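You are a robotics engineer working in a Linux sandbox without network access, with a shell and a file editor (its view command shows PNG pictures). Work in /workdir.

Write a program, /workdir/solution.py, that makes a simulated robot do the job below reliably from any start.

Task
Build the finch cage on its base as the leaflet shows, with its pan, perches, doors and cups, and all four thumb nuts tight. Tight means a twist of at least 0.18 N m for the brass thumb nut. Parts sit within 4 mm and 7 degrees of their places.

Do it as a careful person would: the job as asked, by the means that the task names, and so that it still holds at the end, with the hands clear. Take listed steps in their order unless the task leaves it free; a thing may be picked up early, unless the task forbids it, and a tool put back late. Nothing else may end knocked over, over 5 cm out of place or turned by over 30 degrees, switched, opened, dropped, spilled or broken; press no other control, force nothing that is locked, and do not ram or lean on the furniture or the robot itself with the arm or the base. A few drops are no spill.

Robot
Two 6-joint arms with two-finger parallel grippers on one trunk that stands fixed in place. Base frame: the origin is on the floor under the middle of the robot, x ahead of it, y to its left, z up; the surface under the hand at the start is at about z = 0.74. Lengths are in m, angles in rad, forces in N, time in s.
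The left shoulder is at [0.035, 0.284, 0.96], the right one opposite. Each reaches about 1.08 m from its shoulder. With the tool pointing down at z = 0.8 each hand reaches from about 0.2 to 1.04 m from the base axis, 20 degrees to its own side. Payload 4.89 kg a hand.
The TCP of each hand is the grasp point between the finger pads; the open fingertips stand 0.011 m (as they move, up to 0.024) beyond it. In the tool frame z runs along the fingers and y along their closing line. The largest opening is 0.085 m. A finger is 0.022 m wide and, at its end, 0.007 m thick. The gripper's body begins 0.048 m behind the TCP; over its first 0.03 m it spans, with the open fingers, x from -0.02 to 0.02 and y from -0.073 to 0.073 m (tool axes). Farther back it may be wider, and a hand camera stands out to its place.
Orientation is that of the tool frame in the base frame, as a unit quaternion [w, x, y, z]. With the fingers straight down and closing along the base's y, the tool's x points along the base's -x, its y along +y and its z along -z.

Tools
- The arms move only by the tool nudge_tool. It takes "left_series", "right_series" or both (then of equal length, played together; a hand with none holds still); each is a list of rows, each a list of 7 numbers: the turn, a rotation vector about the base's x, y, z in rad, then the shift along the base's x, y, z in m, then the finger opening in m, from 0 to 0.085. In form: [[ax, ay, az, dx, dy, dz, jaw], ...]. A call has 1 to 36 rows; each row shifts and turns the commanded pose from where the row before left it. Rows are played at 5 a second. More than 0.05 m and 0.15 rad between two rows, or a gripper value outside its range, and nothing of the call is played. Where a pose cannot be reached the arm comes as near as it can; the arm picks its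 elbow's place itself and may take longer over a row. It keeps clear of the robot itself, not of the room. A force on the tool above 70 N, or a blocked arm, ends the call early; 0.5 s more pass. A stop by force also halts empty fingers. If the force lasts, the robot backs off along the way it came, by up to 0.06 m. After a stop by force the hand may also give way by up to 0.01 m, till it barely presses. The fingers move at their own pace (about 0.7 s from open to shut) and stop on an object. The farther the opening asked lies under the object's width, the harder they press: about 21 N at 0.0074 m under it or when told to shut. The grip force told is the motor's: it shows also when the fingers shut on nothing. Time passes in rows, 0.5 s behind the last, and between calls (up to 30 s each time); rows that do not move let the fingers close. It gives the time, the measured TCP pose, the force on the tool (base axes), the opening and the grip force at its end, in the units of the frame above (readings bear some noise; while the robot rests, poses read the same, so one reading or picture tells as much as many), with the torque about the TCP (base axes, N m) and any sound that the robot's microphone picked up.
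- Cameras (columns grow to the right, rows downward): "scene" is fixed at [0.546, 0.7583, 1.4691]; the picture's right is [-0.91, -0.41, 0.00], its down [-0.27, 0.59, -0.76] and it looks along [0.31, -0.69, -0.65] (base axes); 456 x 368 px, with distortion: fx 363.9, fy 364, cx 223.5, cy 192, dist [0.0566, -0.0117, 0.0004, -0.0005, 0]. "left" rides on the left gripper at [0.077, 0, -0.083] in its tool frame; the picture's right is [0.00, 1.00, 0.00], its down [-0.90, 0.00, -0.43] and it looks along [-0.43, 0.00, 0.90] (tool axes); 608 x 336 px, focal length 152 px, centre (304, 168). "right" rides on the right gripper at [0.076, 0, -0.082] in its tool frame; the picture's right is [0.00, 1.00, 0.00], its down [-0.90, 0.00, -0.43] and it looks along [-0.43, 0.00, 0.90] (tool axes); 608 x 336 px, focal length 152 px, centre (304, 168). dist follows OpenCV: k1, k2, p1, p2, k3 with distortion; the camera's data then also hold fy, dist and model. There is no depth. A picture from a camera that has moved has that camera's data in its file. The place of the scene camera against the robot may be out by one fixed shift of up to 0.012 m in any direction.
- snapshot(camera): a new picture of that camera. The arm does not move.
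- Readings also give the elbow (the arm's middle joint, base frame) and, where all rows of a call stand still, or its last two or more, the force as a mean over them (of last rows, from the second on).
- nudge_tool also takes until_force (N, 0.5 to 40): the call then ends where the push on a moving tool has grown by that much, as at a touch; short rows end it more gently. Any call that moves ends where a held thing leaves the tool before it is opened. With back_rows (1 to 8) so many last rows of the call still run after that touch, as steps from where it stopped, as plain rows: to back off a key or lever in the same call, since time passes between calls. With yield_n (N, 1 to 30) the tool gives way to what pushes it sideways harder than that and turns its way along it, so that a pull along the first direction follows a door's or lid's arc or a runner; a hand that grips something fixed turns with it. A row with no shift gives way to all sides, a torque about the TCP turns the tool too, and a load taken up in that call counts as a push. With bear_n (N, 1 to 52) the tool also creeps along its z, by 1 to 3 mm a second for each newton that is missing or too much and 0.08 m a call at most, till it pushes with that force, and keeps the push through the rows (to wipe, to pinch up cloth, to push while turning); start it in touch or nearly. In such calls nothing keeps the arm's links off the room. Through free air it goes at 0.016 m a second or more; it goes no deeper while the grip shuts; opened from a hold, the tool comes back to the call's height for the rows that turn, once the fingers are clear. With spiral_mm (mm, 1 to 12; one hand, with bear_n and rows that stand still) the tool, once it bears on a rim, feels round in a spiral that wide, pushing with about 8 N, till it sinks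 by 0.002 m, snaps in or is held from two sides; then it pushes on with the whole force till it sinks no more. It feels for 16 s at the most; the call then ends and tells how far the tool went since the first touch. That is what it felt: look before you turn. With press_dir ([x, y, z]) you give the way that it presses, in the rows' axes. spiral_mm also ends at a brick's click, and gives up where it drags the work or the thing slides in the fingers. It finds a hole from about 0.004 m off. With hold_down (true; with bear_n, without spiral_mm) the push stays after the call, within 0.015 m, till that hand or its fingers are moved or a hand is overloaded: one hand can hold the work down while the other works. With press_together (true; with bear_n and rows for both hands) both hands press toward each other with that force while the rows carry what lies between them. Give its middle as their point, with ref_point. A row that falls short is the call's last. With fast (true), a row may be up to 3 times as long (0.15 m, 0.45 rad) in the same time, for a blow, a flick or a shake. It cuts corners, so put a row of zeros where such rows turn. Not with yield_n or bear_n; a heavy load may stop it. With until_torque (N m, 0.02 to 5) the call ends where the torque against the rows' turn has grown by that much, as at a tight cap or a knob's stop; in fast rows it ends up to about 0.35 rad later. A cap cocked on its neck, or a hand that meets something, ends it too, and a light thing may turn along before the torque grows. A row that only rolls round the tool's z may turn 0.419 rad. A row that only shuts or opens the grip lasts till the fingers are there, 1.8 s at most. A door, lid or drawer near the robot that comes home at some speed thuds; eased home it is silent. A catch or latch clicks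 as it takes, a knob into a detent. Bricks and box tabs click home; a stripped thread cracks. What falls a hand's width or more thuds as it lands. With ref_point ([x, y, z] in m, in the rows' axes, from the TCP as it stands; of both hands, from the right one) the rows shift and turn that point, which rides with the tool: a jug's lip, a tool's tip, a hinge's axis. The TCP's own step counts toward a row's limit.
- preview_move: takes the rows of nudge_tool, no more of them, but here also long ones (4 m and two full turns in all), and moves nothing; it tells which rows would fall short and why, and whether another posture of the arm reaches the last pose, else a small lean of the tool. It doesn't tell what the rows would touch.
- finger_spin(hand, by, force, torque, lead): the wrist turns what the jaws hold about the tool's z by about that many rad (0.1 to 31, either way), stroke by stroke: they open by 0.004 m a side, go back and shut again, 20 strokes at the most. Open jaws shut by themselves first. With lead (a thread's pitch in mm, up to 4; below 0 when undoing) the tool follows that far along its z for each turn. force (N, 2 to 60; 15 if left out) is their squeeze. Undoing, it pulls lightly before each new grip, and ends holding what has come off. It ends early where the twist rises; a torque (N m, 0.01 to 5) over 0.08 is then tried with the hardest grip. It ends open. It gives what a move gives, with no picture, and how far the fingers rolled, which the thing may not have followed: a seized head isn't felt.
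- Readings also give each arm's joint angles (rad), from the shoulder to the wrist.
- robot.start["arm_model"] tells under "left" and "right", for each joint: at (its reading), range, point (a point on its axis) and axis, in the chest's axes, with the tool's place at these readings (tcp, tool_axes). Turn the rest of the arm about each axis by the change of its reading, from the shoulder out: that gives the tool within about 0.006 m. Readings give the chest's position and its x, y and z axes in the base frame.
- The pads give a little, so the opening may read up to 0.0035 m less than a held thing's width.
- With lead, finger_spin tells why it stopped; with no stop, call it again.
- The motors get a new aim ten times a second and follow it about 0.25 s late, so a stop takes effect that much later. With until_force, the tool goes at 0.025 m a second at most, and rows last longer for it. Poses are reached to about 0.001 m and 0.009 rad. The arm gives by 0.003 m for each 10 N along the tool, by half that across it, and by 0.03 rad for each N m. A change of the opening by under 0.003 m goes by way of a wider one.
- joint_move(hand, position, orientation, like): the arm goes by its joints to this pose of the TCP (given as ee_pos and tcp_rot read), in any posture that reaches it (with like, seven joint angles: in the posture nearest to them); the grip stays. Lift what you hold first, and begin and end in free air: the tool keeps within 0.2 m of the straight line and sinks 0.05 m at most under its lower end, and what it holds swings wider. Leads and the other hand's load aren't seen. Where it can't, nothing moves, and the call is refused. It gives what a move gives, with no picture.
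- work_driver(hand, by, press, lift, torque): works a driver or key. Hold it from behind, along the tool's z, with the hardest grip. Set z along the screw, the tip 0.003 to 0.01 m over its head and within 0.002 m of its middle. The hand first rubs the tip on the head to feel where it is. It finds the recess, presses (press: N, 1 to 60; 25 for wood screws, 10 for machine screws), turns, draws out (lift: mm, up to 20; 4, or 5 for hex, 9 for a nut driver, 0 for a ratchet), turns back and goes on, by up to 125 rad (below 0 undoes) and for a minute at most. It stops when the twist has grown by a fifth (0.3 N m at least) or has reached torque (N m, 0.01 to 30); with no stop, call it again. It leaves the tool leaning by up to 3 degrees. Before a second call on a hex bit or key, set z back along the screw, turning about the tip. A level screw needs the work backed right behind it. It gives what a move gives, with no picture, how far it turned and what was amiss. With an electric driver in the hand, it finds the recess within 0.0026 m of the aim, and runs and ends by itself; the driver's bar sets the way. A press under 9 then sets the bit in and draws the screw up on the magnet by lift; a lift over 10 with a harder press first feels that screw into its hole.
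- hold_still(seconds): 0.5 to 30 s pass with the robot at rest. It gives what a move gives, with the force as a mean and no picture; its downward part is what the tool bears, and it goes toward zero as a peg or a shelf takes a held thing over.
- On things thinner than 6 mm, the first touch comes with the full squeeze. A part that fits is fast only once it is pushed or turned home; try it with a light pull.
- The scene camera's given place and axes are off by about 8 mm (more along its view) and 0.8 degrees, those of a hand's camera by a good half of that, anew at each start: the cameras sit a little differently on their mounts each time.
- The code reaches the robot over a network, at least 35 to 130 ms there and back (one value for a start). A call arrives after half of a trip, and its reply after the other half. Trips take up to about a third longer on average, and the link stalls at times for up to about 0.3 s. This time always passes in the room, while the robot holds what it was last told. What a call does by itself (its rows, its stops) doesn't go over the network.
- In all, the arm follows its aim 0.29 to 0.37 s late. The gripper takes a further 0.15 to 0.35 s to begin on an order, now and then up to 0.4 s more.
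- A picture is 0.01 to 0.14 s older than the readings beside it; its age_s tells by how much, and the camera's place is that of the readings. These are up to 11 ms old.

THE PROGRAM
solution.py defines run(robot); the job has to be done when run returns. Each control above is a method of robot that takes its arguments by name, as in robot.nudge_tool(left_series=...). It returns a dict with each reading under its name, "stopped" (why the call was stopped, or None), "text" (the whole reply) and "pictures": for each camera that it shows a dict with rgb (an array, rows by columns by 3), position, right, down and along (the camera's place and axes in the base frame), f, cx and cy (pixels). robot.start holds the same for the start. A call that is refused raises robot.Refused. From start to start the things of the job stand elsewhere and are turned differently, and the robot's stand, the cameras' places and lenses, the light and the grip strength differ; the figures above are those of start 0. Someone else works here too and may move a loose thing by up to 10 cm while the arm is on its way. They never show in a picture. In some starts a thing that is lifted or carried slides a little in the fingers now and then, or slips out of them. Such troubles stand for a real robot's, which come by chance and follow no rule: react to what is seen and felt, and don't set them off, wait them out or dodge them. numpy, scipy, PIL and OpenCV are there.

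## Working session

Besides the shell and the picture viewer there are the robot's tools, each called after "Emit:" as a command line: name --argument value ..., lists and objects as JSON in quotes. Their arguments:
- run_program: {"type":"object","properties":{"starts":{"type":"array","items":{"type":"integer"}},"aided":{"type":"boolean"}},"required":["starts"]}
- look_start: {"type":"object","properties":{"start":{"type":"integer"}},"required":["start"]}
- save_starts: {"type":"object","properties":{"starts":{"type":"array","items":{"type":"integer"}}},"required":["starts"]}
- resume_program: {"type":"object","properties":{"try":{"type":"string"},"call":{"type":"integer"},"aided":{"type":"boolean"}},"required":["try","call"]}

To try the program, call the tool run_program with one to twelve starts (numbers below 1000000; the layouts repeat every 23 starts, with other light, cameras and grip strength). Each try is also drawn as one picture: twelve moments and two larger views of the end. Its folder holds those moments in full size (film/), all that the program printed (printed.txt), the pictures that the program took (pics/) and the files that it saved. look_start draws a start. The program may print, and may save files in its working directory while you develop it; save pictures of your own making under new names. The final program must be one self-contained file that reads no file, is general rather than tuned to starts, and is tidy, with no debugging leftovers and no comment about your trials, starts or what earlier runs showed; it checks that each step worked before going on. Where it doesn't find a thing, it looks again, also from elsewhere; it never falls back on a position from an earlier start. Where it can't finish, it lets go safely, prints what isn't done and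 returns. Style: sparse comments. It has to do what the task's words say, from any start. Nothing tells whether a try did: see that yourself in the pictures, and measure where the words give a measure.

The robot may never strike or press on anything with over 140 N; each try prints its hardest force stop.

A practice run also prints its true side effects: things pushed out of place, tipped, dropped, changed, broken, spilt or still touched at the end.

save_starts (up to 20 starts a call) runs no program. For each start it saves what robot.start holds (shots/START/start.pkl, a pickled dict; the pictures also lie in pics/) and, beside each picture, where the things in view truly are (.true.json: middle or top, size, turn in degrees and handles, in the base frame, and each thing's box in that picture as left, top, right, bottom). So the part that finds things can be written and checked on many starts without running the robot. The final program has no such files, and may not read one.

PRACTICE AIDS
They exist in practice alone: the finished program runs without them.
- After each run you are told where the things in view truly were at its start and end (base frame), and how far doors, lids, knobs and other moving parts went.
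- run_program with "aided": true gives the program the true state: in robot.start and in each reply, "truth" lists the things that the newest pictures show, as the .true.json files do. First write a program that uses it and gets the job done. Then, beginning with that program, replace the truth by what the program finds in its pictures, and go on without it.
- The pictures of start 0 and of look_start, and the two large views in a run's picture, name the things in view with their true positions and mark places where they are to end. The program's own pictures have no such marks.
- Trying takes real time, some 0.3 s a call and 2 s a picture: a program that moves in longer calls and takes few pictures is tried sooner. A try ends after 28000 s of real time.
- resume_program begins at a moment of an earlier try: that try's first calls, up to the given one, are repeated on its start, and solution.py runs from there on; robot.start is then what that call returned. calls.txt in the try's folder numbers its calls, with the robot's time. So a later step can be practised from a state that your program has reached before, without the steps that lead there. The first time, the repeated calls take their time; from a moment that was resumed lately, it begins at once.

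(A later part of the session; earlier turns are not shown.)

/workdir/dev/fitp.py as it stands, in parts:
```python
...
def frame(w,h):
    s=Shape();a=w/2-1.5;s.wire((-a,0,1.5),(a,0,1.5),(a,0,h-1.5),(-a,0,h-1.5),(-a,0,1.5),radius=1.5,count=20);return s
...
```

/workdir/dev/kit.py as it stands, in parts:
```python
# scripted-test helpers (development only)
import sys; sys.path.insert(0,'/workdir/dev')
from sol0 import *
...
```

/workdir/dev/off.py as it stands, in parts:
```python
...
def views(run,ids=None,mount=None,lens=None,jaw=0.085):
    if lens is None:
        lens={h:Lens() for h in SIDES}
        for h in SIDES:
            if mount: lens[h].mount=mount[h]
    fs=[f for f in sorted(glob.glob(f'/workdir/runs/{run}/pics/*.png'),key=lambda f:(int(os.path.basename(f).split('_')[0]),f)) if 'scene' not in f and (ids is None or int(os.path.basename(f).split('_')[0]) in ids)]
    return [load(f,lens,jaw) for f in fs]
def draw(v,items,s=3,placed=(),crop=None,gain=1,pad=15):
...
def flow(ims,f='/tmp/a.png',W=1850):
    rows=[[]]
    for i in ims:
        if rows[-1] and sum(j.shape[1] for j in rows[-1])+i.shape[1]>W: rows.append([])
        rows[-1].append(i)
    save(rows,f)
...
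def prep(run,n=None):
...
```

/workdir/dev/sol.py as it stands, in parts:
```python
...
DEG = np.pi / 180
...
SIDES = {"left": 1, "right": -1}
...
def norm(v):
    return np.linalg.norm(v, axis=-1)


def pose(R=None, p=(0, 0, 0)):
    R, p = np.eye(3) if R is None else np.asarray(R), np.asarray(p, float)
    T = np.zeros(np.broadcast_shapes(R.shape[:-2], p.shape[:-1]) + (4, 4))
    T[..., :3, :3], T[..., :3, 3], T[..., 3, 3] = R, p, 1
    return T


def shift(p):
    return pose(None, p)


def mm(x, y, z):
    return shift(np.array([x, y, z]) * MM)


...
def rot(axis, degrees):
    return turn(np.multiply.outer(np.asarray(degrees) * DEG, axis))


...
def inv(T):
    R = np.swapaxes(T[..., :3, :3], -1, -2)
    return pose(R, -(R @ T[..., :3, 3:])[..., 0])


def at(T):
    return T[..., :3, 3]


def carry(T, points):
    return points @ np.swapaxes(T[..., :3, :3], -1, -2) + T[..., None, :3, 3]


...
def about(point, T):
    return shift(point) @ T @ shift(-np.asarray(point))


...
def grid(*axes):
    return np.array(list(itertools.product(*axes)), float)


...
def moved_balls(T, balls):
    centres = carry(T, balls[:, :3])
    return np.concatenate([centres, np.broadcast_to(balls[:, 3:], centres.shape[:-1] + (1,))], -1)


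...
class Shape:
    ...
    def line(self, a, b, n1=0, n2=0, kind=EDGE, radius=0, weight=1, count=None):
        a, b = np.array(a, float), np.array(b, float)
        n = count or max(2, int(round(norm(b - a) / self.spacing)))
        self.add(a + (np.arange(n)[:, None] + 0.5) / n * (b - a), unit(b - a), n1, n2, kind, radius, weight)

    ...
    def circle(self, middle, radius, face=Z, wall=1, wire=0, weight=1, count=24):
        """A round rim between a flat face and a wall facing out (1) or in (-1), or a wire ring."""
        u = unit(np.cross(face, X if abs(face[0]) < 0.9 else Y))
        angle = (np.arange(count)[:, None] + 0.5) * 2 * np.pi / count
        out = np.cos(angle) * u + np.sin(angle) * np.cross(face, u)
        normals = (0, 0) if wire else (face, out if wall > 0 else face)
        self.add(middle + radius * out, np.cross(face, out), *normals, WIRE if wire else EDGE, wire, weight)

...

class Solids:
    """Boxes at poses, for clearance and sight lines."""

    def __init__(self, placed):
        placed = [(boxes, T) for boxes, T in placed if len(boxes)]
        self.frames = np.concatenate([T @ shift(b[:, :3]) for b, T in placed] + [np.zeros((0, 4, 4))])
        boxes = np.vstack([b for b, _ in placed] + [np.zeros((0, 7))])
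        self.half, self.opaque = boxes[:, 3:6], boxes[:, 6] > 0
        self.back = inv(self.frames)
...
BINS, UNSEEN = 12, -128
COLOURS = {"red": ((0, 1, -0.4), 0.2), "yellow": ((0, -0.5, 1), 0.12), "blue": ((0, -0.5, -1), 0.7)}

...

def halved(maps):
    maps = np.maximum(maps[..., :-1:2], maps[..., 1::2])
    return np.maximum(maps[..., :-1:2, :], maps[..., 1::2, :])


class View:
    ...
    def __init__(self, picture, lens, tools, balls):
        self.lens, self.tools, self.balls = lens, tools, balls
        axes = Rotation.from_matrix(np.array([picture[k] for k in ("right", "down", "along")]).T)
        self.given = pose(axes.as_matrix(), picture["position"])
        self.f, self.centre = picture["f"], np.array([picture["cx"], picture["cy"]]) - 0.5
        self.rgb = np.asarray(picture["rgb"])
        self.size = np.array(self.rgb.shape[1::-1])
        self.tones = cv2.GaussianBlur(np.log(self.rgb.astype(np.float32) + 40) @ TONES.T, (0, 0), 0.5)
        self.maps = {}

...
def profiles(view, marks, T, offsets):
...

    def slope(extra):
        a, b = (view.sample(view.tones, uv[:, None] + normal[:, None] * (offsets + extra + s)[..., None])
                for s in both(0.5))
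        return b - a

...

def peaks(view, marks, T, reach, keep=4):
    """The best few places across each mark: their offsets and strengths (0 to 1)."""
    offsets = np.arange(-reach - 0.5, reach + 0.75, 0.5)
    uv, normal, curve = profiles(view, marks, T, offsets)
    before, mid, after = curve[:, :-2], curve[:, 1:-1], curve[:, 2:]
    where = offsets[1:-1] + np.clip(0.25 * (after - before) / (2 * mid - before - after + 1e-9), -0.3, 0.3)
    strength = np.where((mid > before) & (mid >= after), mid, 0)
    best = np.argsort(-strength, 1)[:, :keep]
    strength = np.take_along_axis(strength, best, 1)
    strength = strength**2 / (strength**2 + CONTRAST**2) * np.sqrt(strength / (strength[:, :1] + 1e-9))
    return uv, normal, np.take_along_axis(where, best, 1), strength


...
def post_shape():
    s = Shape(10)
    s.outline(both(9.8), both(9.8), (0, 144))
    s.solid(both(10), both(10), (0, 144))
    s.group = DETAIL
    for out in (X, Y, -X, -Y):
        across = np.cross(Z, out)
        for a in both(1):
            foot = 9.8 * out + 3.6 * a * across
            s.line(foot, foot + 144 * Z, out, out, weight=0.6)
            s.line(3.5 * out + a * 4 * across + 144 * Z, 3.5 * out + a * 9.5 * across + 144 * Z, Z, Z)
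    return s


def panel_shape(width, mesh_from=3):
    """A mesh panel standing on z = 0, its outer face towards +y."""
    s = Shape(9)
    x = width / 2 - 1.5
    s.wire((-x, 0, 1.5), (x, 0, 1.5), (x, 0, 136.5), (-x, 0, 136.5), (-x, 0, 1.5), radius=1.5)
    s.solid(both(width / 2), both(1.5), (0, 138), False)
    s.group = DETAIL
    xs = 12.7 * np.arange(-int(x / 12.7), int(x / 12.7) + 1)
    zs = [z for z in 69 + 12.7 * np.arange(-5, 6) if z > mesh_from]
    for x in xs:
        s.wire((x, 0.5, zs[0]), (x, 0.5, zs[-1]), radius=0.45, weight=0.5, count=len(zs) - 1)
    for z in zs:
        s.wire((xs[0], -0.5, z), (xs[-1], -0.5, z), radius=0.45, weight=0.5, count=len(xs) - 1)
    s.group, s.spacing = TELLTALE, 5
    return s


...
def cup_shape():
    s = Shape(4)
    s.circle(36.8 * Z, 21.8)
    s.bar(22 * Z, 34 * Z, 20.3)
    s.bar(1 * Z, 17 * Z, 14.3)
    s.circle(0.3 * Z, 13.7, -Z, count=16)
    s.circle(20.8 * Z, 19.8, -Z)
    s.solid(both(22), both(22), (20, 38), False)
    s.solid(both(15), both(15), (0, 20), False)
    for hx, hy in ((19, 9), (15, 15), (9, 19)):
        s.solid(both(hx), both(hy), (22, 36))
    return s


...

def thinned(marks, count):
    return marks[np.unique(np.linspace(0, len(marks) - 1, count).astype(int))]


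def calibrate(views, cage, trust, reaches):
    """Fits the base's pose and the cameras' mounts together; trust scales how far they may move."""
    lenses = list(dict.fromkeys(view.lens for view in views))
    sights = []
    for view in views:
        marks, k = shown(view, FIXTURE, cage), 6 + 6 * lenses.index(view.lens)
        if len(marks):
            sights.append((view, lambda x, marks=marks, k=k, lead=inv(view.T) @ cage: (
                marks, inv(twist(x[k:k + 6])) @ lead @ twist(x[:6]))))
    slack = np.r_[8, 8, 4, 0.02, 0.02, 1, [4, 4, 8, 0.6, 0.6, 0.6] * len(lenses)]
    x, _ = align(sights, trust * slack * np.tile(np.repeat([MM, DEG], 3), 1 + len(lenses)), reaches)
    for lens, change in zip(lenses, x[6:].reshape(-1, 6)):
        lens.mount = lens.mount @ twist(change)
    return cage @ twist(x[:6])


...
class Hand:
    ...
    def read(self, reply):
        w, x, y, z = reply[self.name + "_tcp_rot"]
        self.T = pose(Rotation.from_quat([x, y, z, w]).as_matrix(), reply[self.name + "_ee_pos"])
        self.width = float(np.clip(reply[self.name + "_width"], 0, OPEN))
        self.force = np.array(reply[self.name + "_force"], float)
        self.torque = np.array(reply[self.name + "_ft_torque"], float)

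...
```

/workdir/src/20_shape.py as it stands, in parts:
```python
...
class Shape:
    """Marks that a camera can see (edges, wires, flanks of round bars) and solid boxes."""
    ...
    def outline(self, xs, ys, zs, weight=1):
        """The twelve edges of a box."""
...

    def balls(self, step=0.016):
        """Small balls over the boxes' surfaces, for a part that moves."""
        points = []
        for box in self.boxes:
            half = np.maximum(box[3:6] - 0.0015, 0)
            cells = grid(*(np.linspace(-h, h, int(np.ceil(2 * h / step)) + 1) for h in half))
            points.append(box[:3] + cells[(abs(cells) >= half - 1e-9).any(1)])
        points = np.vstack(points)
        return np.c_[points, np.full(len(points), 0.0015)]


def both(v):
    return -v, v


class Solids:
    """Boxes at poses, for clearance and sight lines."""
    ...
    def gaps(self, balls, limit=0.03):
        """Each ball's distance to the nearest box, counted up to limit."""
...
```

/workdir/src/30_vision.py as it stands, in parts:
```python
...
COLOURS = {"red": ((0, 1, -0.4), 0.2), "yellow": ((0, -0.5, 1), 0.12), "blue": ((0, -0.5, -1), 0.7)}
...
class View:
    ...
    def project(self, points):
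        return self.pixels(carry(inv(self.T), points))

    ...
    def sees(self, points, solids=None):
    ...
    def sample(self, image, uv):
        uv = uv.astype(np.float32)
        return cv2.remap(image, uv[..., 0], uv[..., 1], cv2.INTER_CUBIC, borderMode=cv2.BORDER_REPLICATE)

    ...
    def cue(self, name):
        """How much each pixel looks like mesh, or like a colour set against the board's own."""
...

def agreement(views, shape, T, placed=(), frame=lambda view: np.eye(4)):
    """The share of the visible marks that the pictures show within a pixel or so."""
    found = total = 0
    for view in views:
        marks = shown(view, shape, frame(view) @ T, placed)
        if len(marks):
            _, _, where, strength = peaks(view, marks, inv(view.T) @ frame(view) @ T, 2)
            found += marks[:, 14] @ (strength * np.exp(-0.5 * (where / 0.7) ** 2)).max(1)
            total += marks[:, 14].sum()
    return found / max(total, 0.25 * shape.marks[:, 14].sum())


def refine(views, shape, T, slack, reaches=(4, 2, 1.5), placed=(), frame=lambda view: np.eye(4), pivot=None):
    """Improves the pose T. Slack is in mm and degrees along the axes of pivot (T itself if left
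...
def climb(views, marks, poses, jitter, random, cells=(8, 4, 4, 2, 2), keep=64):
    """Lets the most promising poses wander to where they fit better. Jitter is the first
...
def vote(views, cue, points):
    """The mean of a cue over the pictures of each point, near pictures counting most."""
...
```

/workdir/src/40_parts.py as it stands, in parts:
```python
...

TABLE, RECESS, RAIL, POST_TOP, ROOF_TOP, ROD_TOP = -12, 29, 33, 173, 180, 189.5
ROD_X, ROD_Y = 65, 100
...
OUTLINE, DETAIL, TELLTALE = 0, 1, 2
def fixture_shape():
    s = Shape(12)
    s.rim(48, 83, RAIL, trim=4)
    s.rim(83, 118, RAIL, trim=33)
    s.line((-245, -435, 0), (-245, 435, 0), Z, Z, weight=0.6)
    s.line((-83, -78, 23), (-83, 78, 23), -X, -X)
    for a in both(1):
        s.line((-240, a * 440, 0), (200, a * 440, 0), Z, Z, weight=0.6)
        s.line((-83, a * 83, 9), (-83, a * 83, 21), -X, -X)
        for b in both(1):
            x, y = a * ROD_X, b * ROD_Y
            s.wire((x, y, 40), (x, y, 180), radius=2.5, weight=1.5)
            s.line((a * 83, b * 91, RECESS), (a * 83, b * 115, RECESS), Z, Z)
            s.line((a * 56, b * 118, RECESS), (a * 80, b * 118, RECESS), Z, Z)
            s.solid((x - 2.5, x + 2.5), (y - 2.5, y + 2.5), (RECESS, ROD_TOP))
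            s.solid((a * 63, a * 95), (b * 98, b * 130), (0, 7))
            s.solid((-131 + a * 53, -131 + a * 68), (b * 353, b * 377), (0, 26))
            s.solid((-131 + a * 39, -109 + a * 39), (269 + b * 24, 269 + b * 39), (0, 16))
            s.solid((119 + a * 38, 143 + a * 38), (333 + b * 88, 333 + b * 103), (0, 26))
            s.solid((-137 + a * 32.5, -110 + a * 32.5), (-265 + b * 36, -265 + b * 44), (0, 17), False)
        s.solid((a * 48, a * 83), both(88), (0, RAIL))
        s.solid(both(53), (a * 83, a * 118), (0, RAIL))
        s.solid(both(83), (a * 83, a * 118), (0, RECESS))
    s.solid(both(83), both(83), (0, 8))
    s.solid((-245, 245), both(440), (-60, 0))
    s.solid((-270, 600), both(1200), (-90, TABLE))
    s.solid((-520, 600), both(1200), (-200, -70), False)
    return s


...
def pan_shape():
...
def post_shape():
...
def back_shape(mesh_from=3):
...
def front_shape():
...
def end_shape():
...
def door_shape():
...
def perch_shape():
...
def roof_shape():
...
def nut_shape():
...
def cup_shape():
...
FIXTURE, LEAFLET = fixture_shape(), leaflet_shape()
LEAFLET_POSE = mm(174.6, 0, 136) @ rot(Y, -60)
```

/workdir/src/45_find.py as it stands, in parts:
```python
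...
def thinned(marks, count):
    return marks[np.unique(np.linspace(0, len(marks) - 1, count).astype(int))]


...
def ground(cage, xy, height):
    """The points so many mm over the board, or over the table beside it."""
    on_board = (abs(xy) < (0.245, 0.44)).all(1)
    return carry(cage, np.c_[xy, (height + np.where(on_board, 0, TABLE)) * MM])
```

View /tmp/a.png

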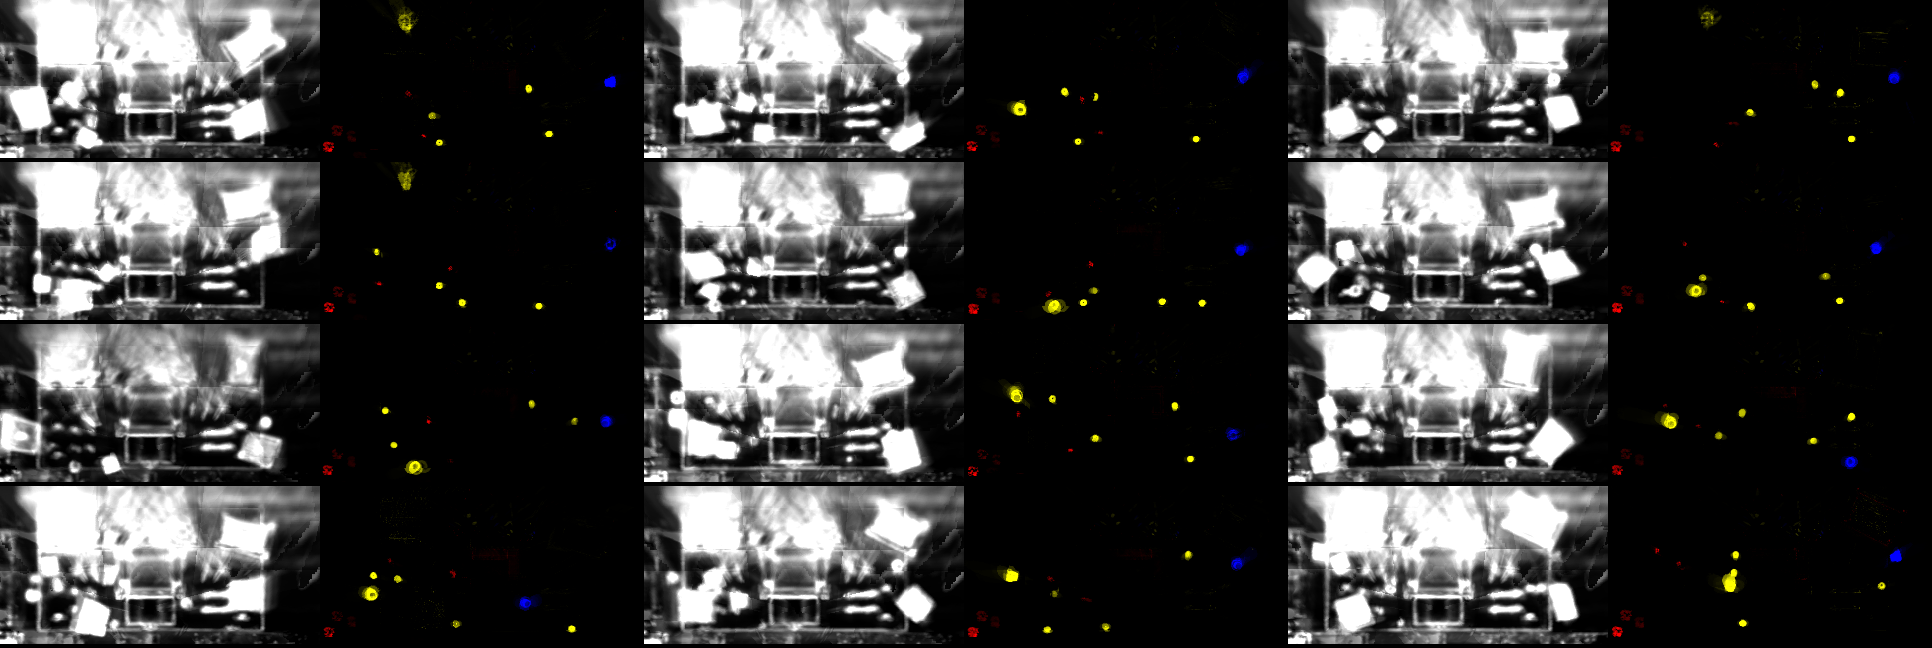

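```bash
cd /workdir; python3 - <<'E'
s=open('/workdir/src/40_parts.py').read()
s=s.replace("TABLE, RECESS, RAIL, POST_TOP, ROOF_TOP, ROD_TOP = -12, 29, 33, 173, 180, 189.5","TABLE, PAN_FLOOR, RECESS, RAIL, POST_TOP, ROOF_TOP, ROD_TOP = -12, 6, 29.7, 33.7, 174, 182, 191")
s=s.replace("both(1200), (-90, TABLE)","(-1200, 590), (-90, TABLE)")
open('/workdir/src/40_parts.py','w').write(s)
E
cat > src/42_kinds.py <<'E'


class Kind:
    """A sort of part. Rests are the ways it can lie: (turn, height of its middle, play in tilt and
    height, share). Twins are the turns that leave it the same, lookalikes those that only keep its outline."""

    def __init__(self, name, shape, middle, rests, twins=(), lookalikes=(), cue=None, round_about=None):
        self.name, self.shape, self.rests, self.cue, self.round_about = name, shape, rests, cue, round_about
        self.middle = mm(*middle)
        self.balls = shape.balls()
        self.size = norm(self.balls[:, :3] - at(self.middle)).max()
        self.twins, self.lookalikes = (about(at(self.middle), np.array([np.eye(4), *turns]))
                                       for turns in (twins, lookalikes))
        self.outline = thinned(shape.marks[shape.marks[:, 15] == OUTLINE], 48)

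    def centre(self, T):
        return at(T @ self.middle)

    def resting(self, cage, xy, random):
        """Random ways to lie with the middle over these points."""
        turns, *numbers = zip(*self.rests)
        height, tilt, play, share = np.array(numbers, float)
        pick = random.choice(len(share), len(xy), p=share / share.sum())
        a, b, c, d = random.uniform(-1, 1, (4, len(xy)))
        tipped = rot(Z, 180 * a) @ rot(X, tilt[pick] * b) @ rot(Z, 180 * c) @ np.array(turns)[pick]
        return shift(ground(cage, xy, height[pick] + play[pick] * d)) @ tipped @ inv(self.middle)


class Part:
    def __init__(self, kind):
        self.kind, self.T, self.seat = kind, None, None


LEVEL, FACE_DOWN, FACE_UP = np.eye(4), rot(X, -90), rot(X, 90)
FLIPS = [rot(axis, 180) for axis in (X, Y, Z)]
PANEL_RESTS = [(LEVEL, 69, 5, 0, 1), (FACE_DOWN, 16, 16, 10, 2)]
CUP_RESTS = [(LEVEL, 19, 0, 0, 1), (rot(X, 73), 19, 3, 2, 4), (FLIPS[0], 19, 0, 0, 0.5)]

PAN = Kind("pan", pan_shape(), (52, 0, 11), [(LEVEL, 11, 0, 0, 1)])
POST = Kind("post", post_shape(), (0, 0, 72), [(LEVEL, 72, 0, 0, 1), (FACE_DOWN, 10, 0, 0, 1)],
            twins=rot(Z, [90, 180, 270]))
BACK = Kind("back", back_shape(), (0, 0, 69), PANEL_RESTS, lookalikes=FLIPS, cue="mesh")
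FRONT = Kind("front", front_shape(), (0, 0, 69), PANEL_RESTS, lookalikes=FLIPS, cue="mesh")
END = Kind("end", end_shape(), (0, 0, 69),
           [(FACE_DOWN, 40, 44, 12, 6), (rot(X, -58), 38, 2, 3, 1), (rot(X, -50), 45, 2, 3, 1),
            (FACE_UP, 10, 12, 9, 1), (LEVEL, 69, 8, 1, 1)], lookalikes=FLIPS, cue="mesh")
DOOR = Kind("door", door_shape(), (0, 0, 30),
            [(FACE_DOWN, 21, 1, 1, 2), (FACE_DOWN, 18, 50, 8, 6), (FACE_UP, 2, 1, 1, 1), (LEVEL, 30, 5, 1, 1)],
            lookalikes=[a @ b for a in (LEVEL, FLIPS[2]) for b in rot(Y, [0, 90, 180, 270])][1:], cue="red")
PERCH = Kind("perch", perch_shape(), (0, 0, 0), [(LEVEL, 5, 0, 0, 1), (LEVEL, 17, 0, 0, 1)],
             twins=FLIPS[2:], round_about=X)
ROOF = Kind("roof", roof_shape(), (0, 0, 7), [(LEVEL, 7, 0, 0, 2), (LEVEL, 14, 5, 6, 1)], twins=FLIPS[2:], cue="mesh")
NUT = Kind("thumb nut", nut_shape(), (0, 0, 8), [(LEVEL, 8, 0, 0, 1)], cue="yellow", round_about=Z)
SEED_CUP = Kind("yellow cup", cup_shape(), (0, 0, 19), CUP_RESTS, cue="yellow", round_about=Z)
WATER_CUP = Kind("blue cup", cup_shape(), (0, 0, 19), CUP_RESTS, cue="blue", round_about=Z)
KIT = {PAN: 1, POST: 4, FRONT: 1, BACK: 1, ROOF: 1, DOOR: 2, END: 2, PERCH: 2, SEED_CUP: 1, WATER_CUP: 1, NUT: 4}
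E
cat >> src/45_find.py <<'E'


def best_views(views, point, size, solids, count):
    """The pictures that show most of a thing of this size at this point, from near by."""
    probes = point + np.vstack([0 * Z, 0.7 * size * np.array([X, Y, -X, -Y])]) + 0.005 * Z
    worth = np.array([v.sees(probes, solids).mean() ** 2 / max(norm(at(v.T) - point), 0.15) for v in views])
    return [views[k] for k in np.argsort(-worth)[:count] if worth[k] > 0.5]


def seeds(views, kind, cage, placed, near=None):
    """Spots in the cage's frame that are worth a search, likeliest first, and the search's half width."""
    xs, ys = np.arange(-0.28, 0.33, 0.004), np.arange(-0.66, 0.62, 0.004)
    xy = grid(xs, ys)
    allowed = np.ones(len(xy), bool) if near is None else norm(xy - carry(inv(cage), near[None])[0, :2]) < 0.16
    if kind.cue is None:
        tiles = (grid(range(len(xs)), range(len(ys))) % 25 == 12).all(1)
        return xy[tiles & allowed], 0.05
    height, width = (12 if kind.size > 0.11 else 35, 25) if kind.cue == "mesh" else (kind.rests[0][1], 3)
    points = ground(cage, xy, height)
    allowed &= Solids(placed).gaps(np.c_[points, np.zeros(len(xy))], 0.01) > 0
    votes = (vote(views, kind.cue, points) * allowed).reshape(len(xs), -1)
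    width = 8 if kind.rests is CUP_RESTS else width
    votes = cv2.blur(votes ** (3 if kind.cue == "mesh" else 1), (width, width)).ravel()
    found = []
    while len(found) < 14 and votes.max() > 0.06:
        found.append(xy[votes.argmax()])
        votes[norm(xy - found[-1]) < 0.015 + 0.3 * kind.size] = 0
    return found, 0.003 + 0.4 * kind.size


def hue(views, kind, T, placed):
    """How well the coloured bit of a part shows its colour."""
    if kind.cue not in COLOURS:
        return 1
    middle, half = np.split(kind.shape.boxes[-1, :6], 2)
    points, solids = carry(T, middle + 0.6 * half * grid(*[both(1)] * 3)), Solids(placed)
    shares = [v.sample(v.cue(kind.cue), v.project(points)[None])[0, v.sees(points, solids)] for v in views]
    return np.concatenate([*shares, [0]]).mean()


def true_to_type(views, kind, T, placed, frame=still):
    """Of the poses with the same outline, the one whose telltale features the pictures show."""
    if len(kind.lookalikes) == 1:
        return T
    telltale = kind.shape.only(TELLTALE)
    return max(T @ kind.lookalikes, key=lambda U: agreement(views, telltale, U, placed, frame)
               + np.mean([hue([v], kind, frame(v) @ U, placed) for v in views]))


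def settle(views, kind, T, placed, slack=3, frame=still):
    """Fits a roughly known pose. Gives the pose and how well it agrees with the pictures."""
    turns = np.full(3, slack * 0.06 / max(kind.size, 0.03))
    if kind.round_about is not None:
        turns *= 1.001 - kind.round_about
    free = np.r_[[slack] * 3, turns]
    if slack > 1.5:
        T, _ = refine(views, kind.shape.only(OUTLINE), T, free, (2 * slack, slack + 1, 2), placed, frame, T @ kind.middle)
    return refine(views, kind.shape, T, free, (2, 1.5), placed, frame, T @ kind.middle)


def search(views, kind, cage, placed, random, near=None, effort=1):
    """Poses at which the pictures may show a part of this kind, with their scores, best first."""
    spots, spread = seeds(views, kind, cage, placed, near)
    solids, rough = Solids(placed), []
    for xy in spots:
        chosen = best_views(views, ground(cage, xy[None], kind.rests[0][1])[0], kind.size, solids, 5)
        if len(chosen) > 1:
            poses = kind.resting(cage, xy + random.uniform(-spread, spread, (int(effort * 1e5 * spread), 2)), random)
            cells = (8, 4, 4, 2, 2) if kind.size > 0.08 else (4, 4, 2, 2) if kind.size > 0.04 else (2, 2)
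            tilt = min(4, 0.2 * max(rest[2] for rest in kind.rests))
            jitter = np.array([1, 1, tilt / 5, tilt / 5, tilt / 5, 0.06 / kind.size]) * cells[0] * 0.7
            poses, scores = climb(chosen[:4], kind.outline, poses, jitter, random, cells, 6 * cells[0] * effort)
            rough += [(score, T, chosen) for T, score in zip(poses, scores)]
    found = []
    for _, T, chosen in sorted(rough, key=lambda r: -r[0]):
        if len(found) < 10 and all(norm(kind.centre(T) - kind.centre(U)) > 0.008 for _, U in found):
            if (solids.gaps(moved_balls(T, kind.balls), 0.001) < -0.005).mean() < 0.1:
                T = true_to_type(chosen, kind, settle(chosen, kind, T, placed)[0], placed)
                T, score = settle(chosen, kind, T, placed, 1)
                found.append((score * min(1, hue(chosen, kind, T, placed) / 0.3), T))
    return sorted(found, key=lambda r: -r[0])
E
python3 - <<'E'
s=open('/workdir/src/20_shape.py').read()
s=s.replace('''    def balls(self, step''','''    def only(self, group):
        part = Shape()
        part.marks, part.boxes = self.marks[self.marks[:, 15] == group], self.boxes
        return part

    def balls(self, step''')
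open('/workdir/src/20_shape.py','w').write(s)
s=open('/workdir/src/30_vision.py').read()
s=s.replace("frame=lambda view: np.eye(4)","frame=still").replace("def agreement(","def still(view):\n    return np.eye(4)\n\n\ndef agreement(")
open('/workdir/src/30_vision.py','w').write(s)
E
cat > dev/tfind.py <<'E'
import sys; sys.path.insert(0,'/workdir/dev')
from off import *
np.set_printoptions(precision=0)
for run in sys.argv[1:]:
    V,C=prep(run); placed=[(FIXTURE.boxes,C),(LEAFLET.boxes,C@LEAFLET_POSE)]; rng=np.random.default_rng(0)
    print(run)
    for kind,n in KIT.items():
        t=time.time(); F=search(V,kind,C,placed,rng)
        print(' ',kind.name,f'{time.time()-t:.1f}s',*[f"{s:.2f}{(kind.centre(inv(C)@T)*1e3).round().astype(int).tolist()}t{np.arccos(min(1,T[2,2]))/DEG:.0f}".replace(' ','') for s,T in F[:n+2]])
        placed+=[(kind.shape.boxes,T) for s,T in F[:n] if s>.5]
E
python3 dev/tfind.py 007_start1 & python3 dev/tfind.py 007_start22 > /tmp/o2; wait; cat /tmp/o2
```

```text
Traceback (most recent call last):
  File "/workdir/dev/tfind.py", line 2, in <module>
    from off import *
  File "/workdir/dev/off.py", line 3, in <module>
    from sol import *
  File "/workdir/dev/sol.py", line 835, in <module>
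    PAN = Kind("pan", pan_shape(), (52, 0, 11), [(LEVEL, 11, 0, 0, 1)])
  File "/workdir/dev/sol.py", line 810, in __init__
    self.outline = thinned(shape.marks[shape.marks[:, 15] == OUTLINE], 48)
                   ^^^^^^^
NameError: name 'thinned' is not defined
Traceback (most recent call last):
  File "/workdir/dev/tfind.py", line 2, in <module>
    from off import *
  File "/workdir/dev/off.py", line 3, in <module>
    from sol import *
  File "/workdir/dev/sol.py", line 835, in <module>
    PAN = Kind("pan", pan_shape(), (52, 0, 11), [(LEVEL, 11, 0, 0, 1)])
  File "/workdir/dev/sol.py", line 810, in __init__
    self.outline = thinned(shape.marks[shape.marks[:, 15] == OUTLINE], 48)
                   ^^^^^^^
NameError: name 'thinned' is not defined
```

```bash
cd /workdir; python3 - <<'E'
s=open('/workdir/src/45_find.py').read()
a=s.index('def thinned');b=s.index('def calibrate');t=s[a:b]
open('/workdir/src/45_find.py','w').write(s[:a]+s[b:])
s=open('/workdir/src/20_shape.py').read()
open('/workdir/src/20_shape.py','w').write(s.replace('class Solids',t+'class Solids'))
E
cat > dev/build.py <<'E'
import glob,sys,os
os.environ.setdefault('OMP_NUM_THREADS','1');os.environ.setdefault('OPENBLAS_NUM_THREADS','1')
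src=''.join(open(f).read() for f in sorted(glob.glob('/workdir/src/[0-9]*.py')))
if src!=open('/workdir/dev/sol.py').read():
    open(f'/workdir/dev/sol.{os.getpid()}','w').write(src); os.replace(f'/workdir/dev/sol.{os.getpid()}','/workdir/dev/sol.py')
E
sed -i 's/^from sol import \*/from sol import *\ncv2.setNumThreads(1)/' dev/off.py
python3 dev/tfind.py 007_start1 & python3 dev/tfind.py 007_start22 > /tmp/o2; wait; cat /tmp/o2
```

```text
007_start1
  pan 10.1s 0.76[-166,0,11]t0 0.63[-146,2,4]t2 0.61[136,-394,2]t7
  post 4.4s 0.60[9,286,72]t0 0.59[4,-227,72]t1 0.53[-256,-175,-6]t90 0.53[-256,-187,-6]t90 0.53[2,-288,73]t0 0.53[136,-468,-3]t90
  front 2.9s 0.72[92,333,69]t3 0.62[167,332,69]t3 0.58[171,334,68]t5
  back 3.0s 0.67[167,333,70]t3 0.66[92,333,69]t3 0.63[93,333,68]t3
  roof 2.9s 0.84[173,-408,7]t0 0.58[224,329,13]t5 0.56[173,329,5]t3
  door 4.1s 0.44[-32,321,21]t90 0.38[-218,255,22]t90 0.14[-225,620,18]t87 0.14[-232,533,5]t98
  end 3.4s 0.76[-150,-390,41]t67 0.76[-111,472,29]t64 0.76[-150,-390,41]t67 0.56[230,364,46]t68
  perch 5.1s 0.73[-156,-261,16]t0 0.68[133,-487,-2]t6 0.66[-90,70,1]t2 0.64[132,-490,2]t0
  yellow cup 2.0s 0.69[219,337,20]t5 0.65[232,334,21]t67 0.62[233,334,20]t68
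  blue cup 1.1s 0.45[-3,-477,6]t6 0.44[5,-483,7]t60 0.41[10,-493,8]t82
  thumb nut 1.5s 0.87[-130,231,9]t1 0.87[-130,231,9]t1 0.85[-204,-234,8]t0 0.83[-20,-152,8]t1 0.81[-238,205,9]t1 0.16[274,358,-5]t4
007_start22
  pan 9.2s 0.53[-166,2,6]t1 0.47[204,-369,-1]t3 0.46[204,-369,-1]t3
  post 4.6s 0.54[4,226,73]t0 0.52[2,-225,69]t3 0.47[2,-288,74]t2 0.41[-255,-369,-11]t89 0.41[-255,-327,-11]t90 0.37[-255,-361,-12]t89
  front 3.5s 0.46[92,333,70]t3 0.45[167,333,70]t3 0.43[167,333,70]t3
  back 3.8s 0.44[167,333,70]t3 0.44[167,333,70]t3 0.41[167,333,70]t3
  roof 3.2s 0.41[218,333,5]t1 0.41[163,333,5]t4 0.40[230,328,6]t1
  door 2.7s 0.37[-42,240,19]t54 0.12[-228,157,21]t91 0.10[-198,544,20]t8 0.06[-195,592,18]t64
  end 2.4s 0.58[-116,509,27]t58 0.42[-99,614,18]t47 0.41[-90,617,15]t132 0.40[270,318,34]t52
  perch 4.4s 0.65[-87,10,0]t1 0.64[-88,-10,0]t0 0.60[-85,-60,16]t1 0.59[-164,83,4]t0
  yellow cup 1.9s 0.56[-237,303,19]t6 0.50[-237,313,20]t64 0.45[-241,289,22]t71
  blue cup 1.5s 0.65[-65,-458,4]t4 0.53[-55,-464,9]t70 0.52[-55,-465,10]t71
  thumb nut 1.4s 0.72[15,-165,8]t3 0.71[-151,385,9]t10 0.68[-12,421,4]t16 0.50[-56,-338,8]t2 0.29[-256,320,-3]t5 0.05[-258,284,-6]t4
```

```bash
cd /workdir; cat > /tmp/t.py <<'E'
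import sys; sys.path.insert(0,'/workdir/dev')
from off import *
rows=[]
for run,items in (('007_start22',[(WATER_CUP,mm(-64,-460,-12)),(POST,mm(5,-287,0)),(PERCH,mm(-156,-265,17)@rot(Z,90)),(DOOR,mm(-228,157,21)@rot(Z,108)@rot(X,-90)@mm(0,0,-30))]),('007_start4',[(WATER_CUP,mm(-219,-289,0)),(POST,mm(5,-287,0)),(PERCH,mm(-156,-265,17)@rot(Z,90)),(DOOR,mm(-75,309,21)@rot(Z,-171)@rot(X,-90)@mm(0,0,-30))])):
    V,C=prep(run); S=Solids([(FIXTURE.boxes,C)])
    for k,T in items:
        for v in best_views(V,k.centre(C@T),k.size,S,3):
            rows.append(draw(v,[(k.shape,C@T)],s=3 if k is POST else 4 if k is PERCH else 5,crop='auto',pad=5)[:300,:330])
flow(rows)
for d in sorted(glob.glob('/workdir/runs/007*')):
    V=views(os.path.basename(d)); o=[]
    for h in SIDES:
        g=[v.rgb.astype(np.float32).mean(2) for v in V if v.hand==h][1:4]
        def gm(i,s): i=cv2.GaussianBlur(i,(0,0),s) if s else i; return np.hypot(*np.gradient(i))
        a=np.array([gm(i,0) for i in g]);b=np.array([gm(i,1.5) for i in g]); m=b>np.quantile(b,.99)
        n=np.median(abs(np.array([i-cv2.blur(i,(3,3)) for i in g])))
        o+=[round(float(a[m].mean()/b[m].mean()),2),round(float(n),2)]
    print(d[-7:],o,end='; ')
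E
python3 /tmp/t.py
```

```text
_start1 [1.96, 0.93, 1.84, 0.78]; start13 [1.98, 0.85, 1.97, 0.89]; start14 [1.62, 0.7, 1.93, 0.89]; start17 [1.93, 0.89, 1.73, 0.74]; start18 [1.79, 0.85, 1.61, 0.81]; start21 [1.85, 0.85, 1.79, 0.85]; start22 [1.54, 0.67, 1.52, 0.67]; _start3 [2.24, 1.0, 1.85, 0.81]; _start4 [1.75, 0.74, 1.87, 0.85]; _start5 [1.99, 0.93, 1.72, 0.81]; _start7 [1.72, 0.78, 1.78, 0.81]; _start9 [1.87, 0.85, 2.3, 0.96]; 
```

View /tmp/a.png

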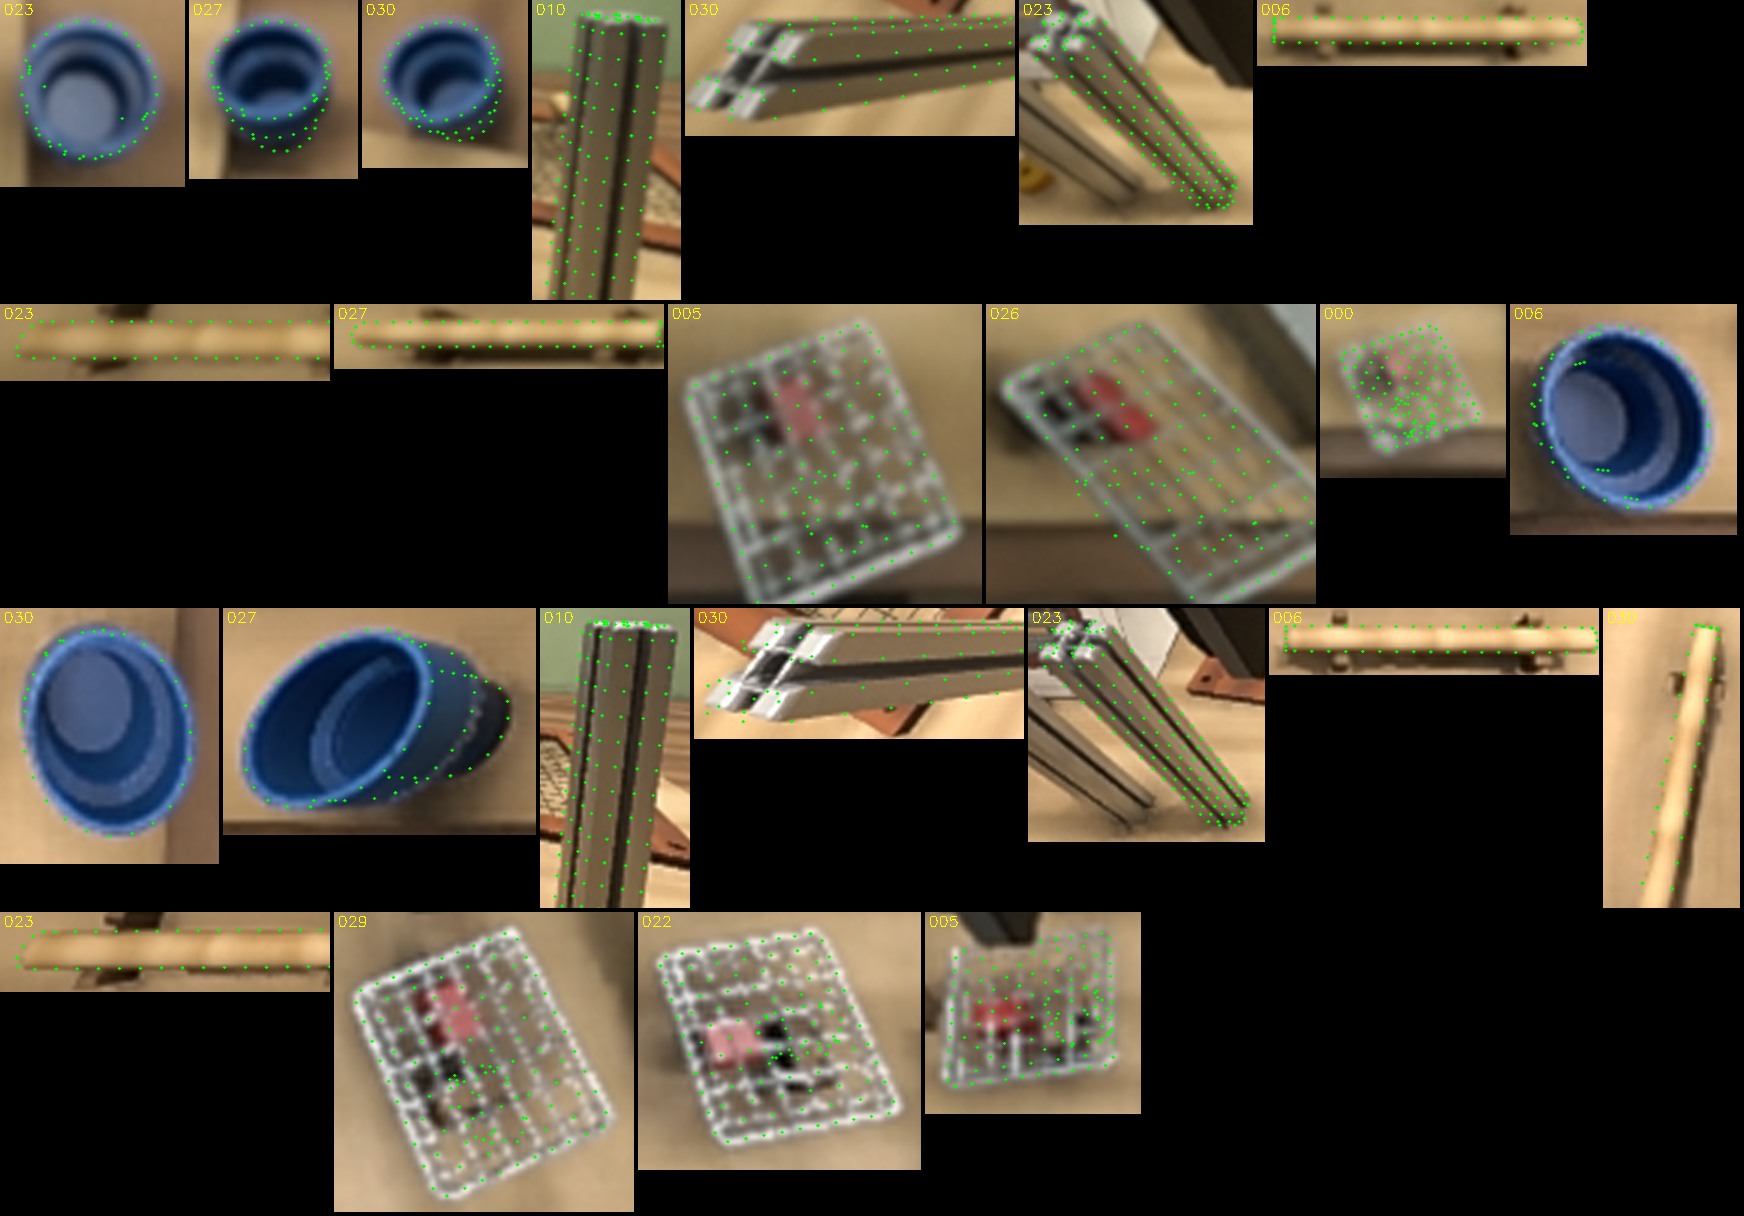

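```bash
cd /workdir; cat > dev/ed.py <<'E'
import glob
def ed(n,*pairs):
    f=glob.glob(f'/workdir/src/{n}_*.py')[0]; s=open(f).read()
    for p in pairs:
        if len(p)==2:
            assert s.count(p[0])>=1,('missing',p[0][:60]); assert s.count(p[0])==1,('many',p[0][:60]); s=s.replace(p[0],p[1])
        else:
            a=s.index(p[0]); b=s.index(p[1],a+1) if p[1] else len(s); s=s[:a]+p[2]+s[b:]
    open(f,'w').write(s)
E
cd dev; python3 - <<'E'
from ed import ed
ed(30,("        self.tones = cv2.GaussianBlur(np.log(self.rgb.astype(np.float32) + 40) @ TONES.T, (0, 0), 0.5)","        self.tones = np.log(evenly_sharp(self.rgb.astype(np.float32)) + 40) @ TONES.T"),
("def halved(",'''def evenly_sharp(image):
    """Brings the pictures of soft and of crisp cameras to about the same sharpness."""
    grey = image.mean(2)
    fine, coarse = (np.hypot(*np.gradient(g)) for g in (grey, cv2.GaussianBlur(grey, (0, 0), 1.5)))
    strong = coarse >= np.quantile(coarse, 0.99)
    gain = np.clip(8 * (2 * coarse[strong].mean() / (fine[strong].mean() + 1e-6) - 1), -0.3, 2.6)
    image = image + float(gain) * (image - cv2.GaussianBlur(image, (0, 0), 0.9))
    return np.maximum(cv2.GaussianBlur(image, (0, 0), 0.5), -10)


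def halved('''),
('"red": ((0, 1, -0.4), 0.2)','"red": ((0, 1.4, -0.9), 0.2)'),
("    def slope(extra):","def peaks(",'''    def slope(extra, aside):
        middle = uv + aside * normal[:, ::-1] * (1, -1)
        a, b = (view.sample(view.tones, middle[:, None] + normal[:, None] * (offsets + extra + s)[..., None])
                for s in both(0.5))
        return b - a

    half = np.hypot(width, 0.8)[:, None] * wire
    a, b, c, d = (slope(extra, aside) for extra in both(half) for aside in both(1.2))
    crosswise = np.minimum(*(np.where(wire, -1, 1) * (p * q).sum(-1) for p, q in ((a, d), (b, c))))
    flanks = np.sqrt(np.maximum((a * b).sum(-1), 0) * np.maximum((c * d).sum(-1), 0))
    return uv, normal, np.sqrt(np.maximum(crosswise, np.clip(width[:, None] - 1, 0, 0.5) * flanks))


'''))
ed(40,("    s.group = DETAIL\n    for out in (X, Y, -X, -Y):","def panel_shape",'''    s.group = DETAIL
    for out in (X, Y, -X, -Y):
        s.line(9.3 * out + 6 * Z, 9.3 * out + 136 * Z, out, out, kind=WIRE, radius=2.2, weight=0.6)
    return s


'''),
("    s.circle(36.8 * Z, 21.8)\n","    s.circle(37.5 * Z, 20.6, wire=1.3, weight=1.5)\n"))
ed(42,("        self.outline =","        self.wobble = 1 if rests[0][2] else 0.1\n        self.outline ="))
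ed(45,("def settle(","def search(",'''def settle(views, kind, T, placed, slack=3, frame=still):
    """Fits a roughly known pose. Gives the pose and how well it agrees with the pictures."""
    free, pivot = slack * np.repeat([1, 0.06 / max(kind.size, 0.03)], 3), T @ kind.middle
    if frame is still:
        free[2:5] *= kind.wobble
        pivot = shift(at(pivot))
    elif kind.round_about is not None:
        free[3:] *= 1.001 - kind.round_about
    if slack > 1.5:
        T, _ = refine(views, kind.shape.only(OUTLINE), T, free, (2 * slack, slack + 1, 2), placed, frame, pivot)
    return refine(views, kind.shape, T, free, (2, 1.5), placed, frame, pivot)


'''),
('''            tilt = min(4, 0.2 * max(rest[2] for rest in kind.rests))
            jitter = np.array([1, 1, tilt / 5, tilt / 5, tilt / 5, 0.06 / kind.size]) * cells[0] * 0.7
''','''            jitter = 0.7 * cells[0] * np.repeat([1, 0.06 / kind.size], 3)
            jitter[2:5] *= kind.wobble
'''),("settle(chosen, kind, T, placed)[0]","settle(chosen, kind, T, placed, 2)[0]"))
E
cd ..; rm /tmp/cal_*; python3 dev/tfind.py 007_start1 & python3 dev/tfind.py 007_start22 > /tmp/o2; wait; cat /tmp/o2
```

```text
007_start1
  pan 6.0s 0.71[-166,0,11]t1 0.55[-147,0,11]t0 0.52[177,-413,10]t1
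  post 3.3s 0.63[2,-227,72]t0 0.59[9,286,72]t0 0.58[3,-289,72]t0 0.52[13,-226,72]t0 0.52[-256,-172,-2]t90 0.49[-255,331,-2]t90
  front 2.7s 0.64[92,333,70]t3 0.54[168,333,69]t3 0.47[168,-419,3]t88
  back 3.3s 0.59[167,333,70]t3 0.59[167,333,70]t3 0.57[92,333,70]t3
  roof 2.5s 0.81[174,-408,7]t0 0.57[186,-429,8]t0 0.53[194,-395,6]t1
  door 2.8s 0.61[-218,255,22]t90 0.58[-32,321,21]t91 0.22[-225,595,20]t170 0.20[-225,608,5]t97
  end 2.3s 0.80[-150,-390,41]t67 0.71[-111,472,29]t64 0.50[-148,-391,37]t71 0.47[231,354,46]t57
  perch 4.0s 0.69[-156,-265,17]t0 0.65[-91,-264,17]t0 0.59[-91,-69,4]t1 0.58[-91,69,4]t0
  yellow cup 2.1s 0.55[222,337,19]t1 0.47[246,337,7]t0 0.43[233,334,19]t1
  blue cup 1.9s 0.39[-5,-485,8]t75 0.38[-6,-482,6]t74 0.38[-6,-457,6]t73
  thumb nut 1.3s 0.84[-204,-234,9]t0 0.82[-130,231,8]t0 0.80[-20,-152,8]t0 0.70[-238,205,8]t1 0.14[262,345,-4]t0 0.09[243,333,8]t1
007_start22
  pan 6.0s 0.61[-166,2,9]t1 0.43[-103,528,-2]t1 0.42[212,-264,10]t0
  post 2.9s 0.66[5,225,72]t0 0.64[2,-225,72]t0 0.52[9,285,72]t0 0.50[-232,1,10]t90 0.50[-256,-343,-3]t90 0.49[4,-288,72]t0
  front 3.2s 0.59[92,333,70]t3 0.56[167,333,70]t3 0.56[167,333,70]t3
  back 3.5s 0.57[167,333,70]t3 0.57[167,333,70]t3 0.55[167,333,70]t3
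  roof 2.4s 0.71[193,-368,7]t0 0.49[161,333,8]t3 0.49[230,334,7]t0
  door 2.8s 0.59[-228,157,22]t91 0.32[-50,236,31]t72 0.30[-164,601,18]t7 0.28[-169,574,14]t80
  end 2.3s 0.70[-169,-436,33]t77 0.68[-116,509,27]t58 0.49[254,307,58]t73 0.47[259,328,55]t114
  perch 4.5s 0.70[297,-246,6]t1 0.68[298,-260,5]t0 0.67[311,-252,-7]t0 0.67[-85,-16,17]t0
  yellow cup 2.4s 0.62[-237,301,20]t1 0.42[-242,298,19]t180 0.39[-241,310,19]t179
  blue cup 1.3s 0.46[-67,-455,7]t0 0.39[-43,-456,6]t76 0.38[-52,-455,9]t73
  thumb nut 1.5s 0.73[15,-165,8]t0 0.66[-56,-338,8]t1 0.66[-152,386,8]t0 0.61[-13,421,8]t1 0.35[-253,311,-4]t1 0.34[-236,325,8]t1
```

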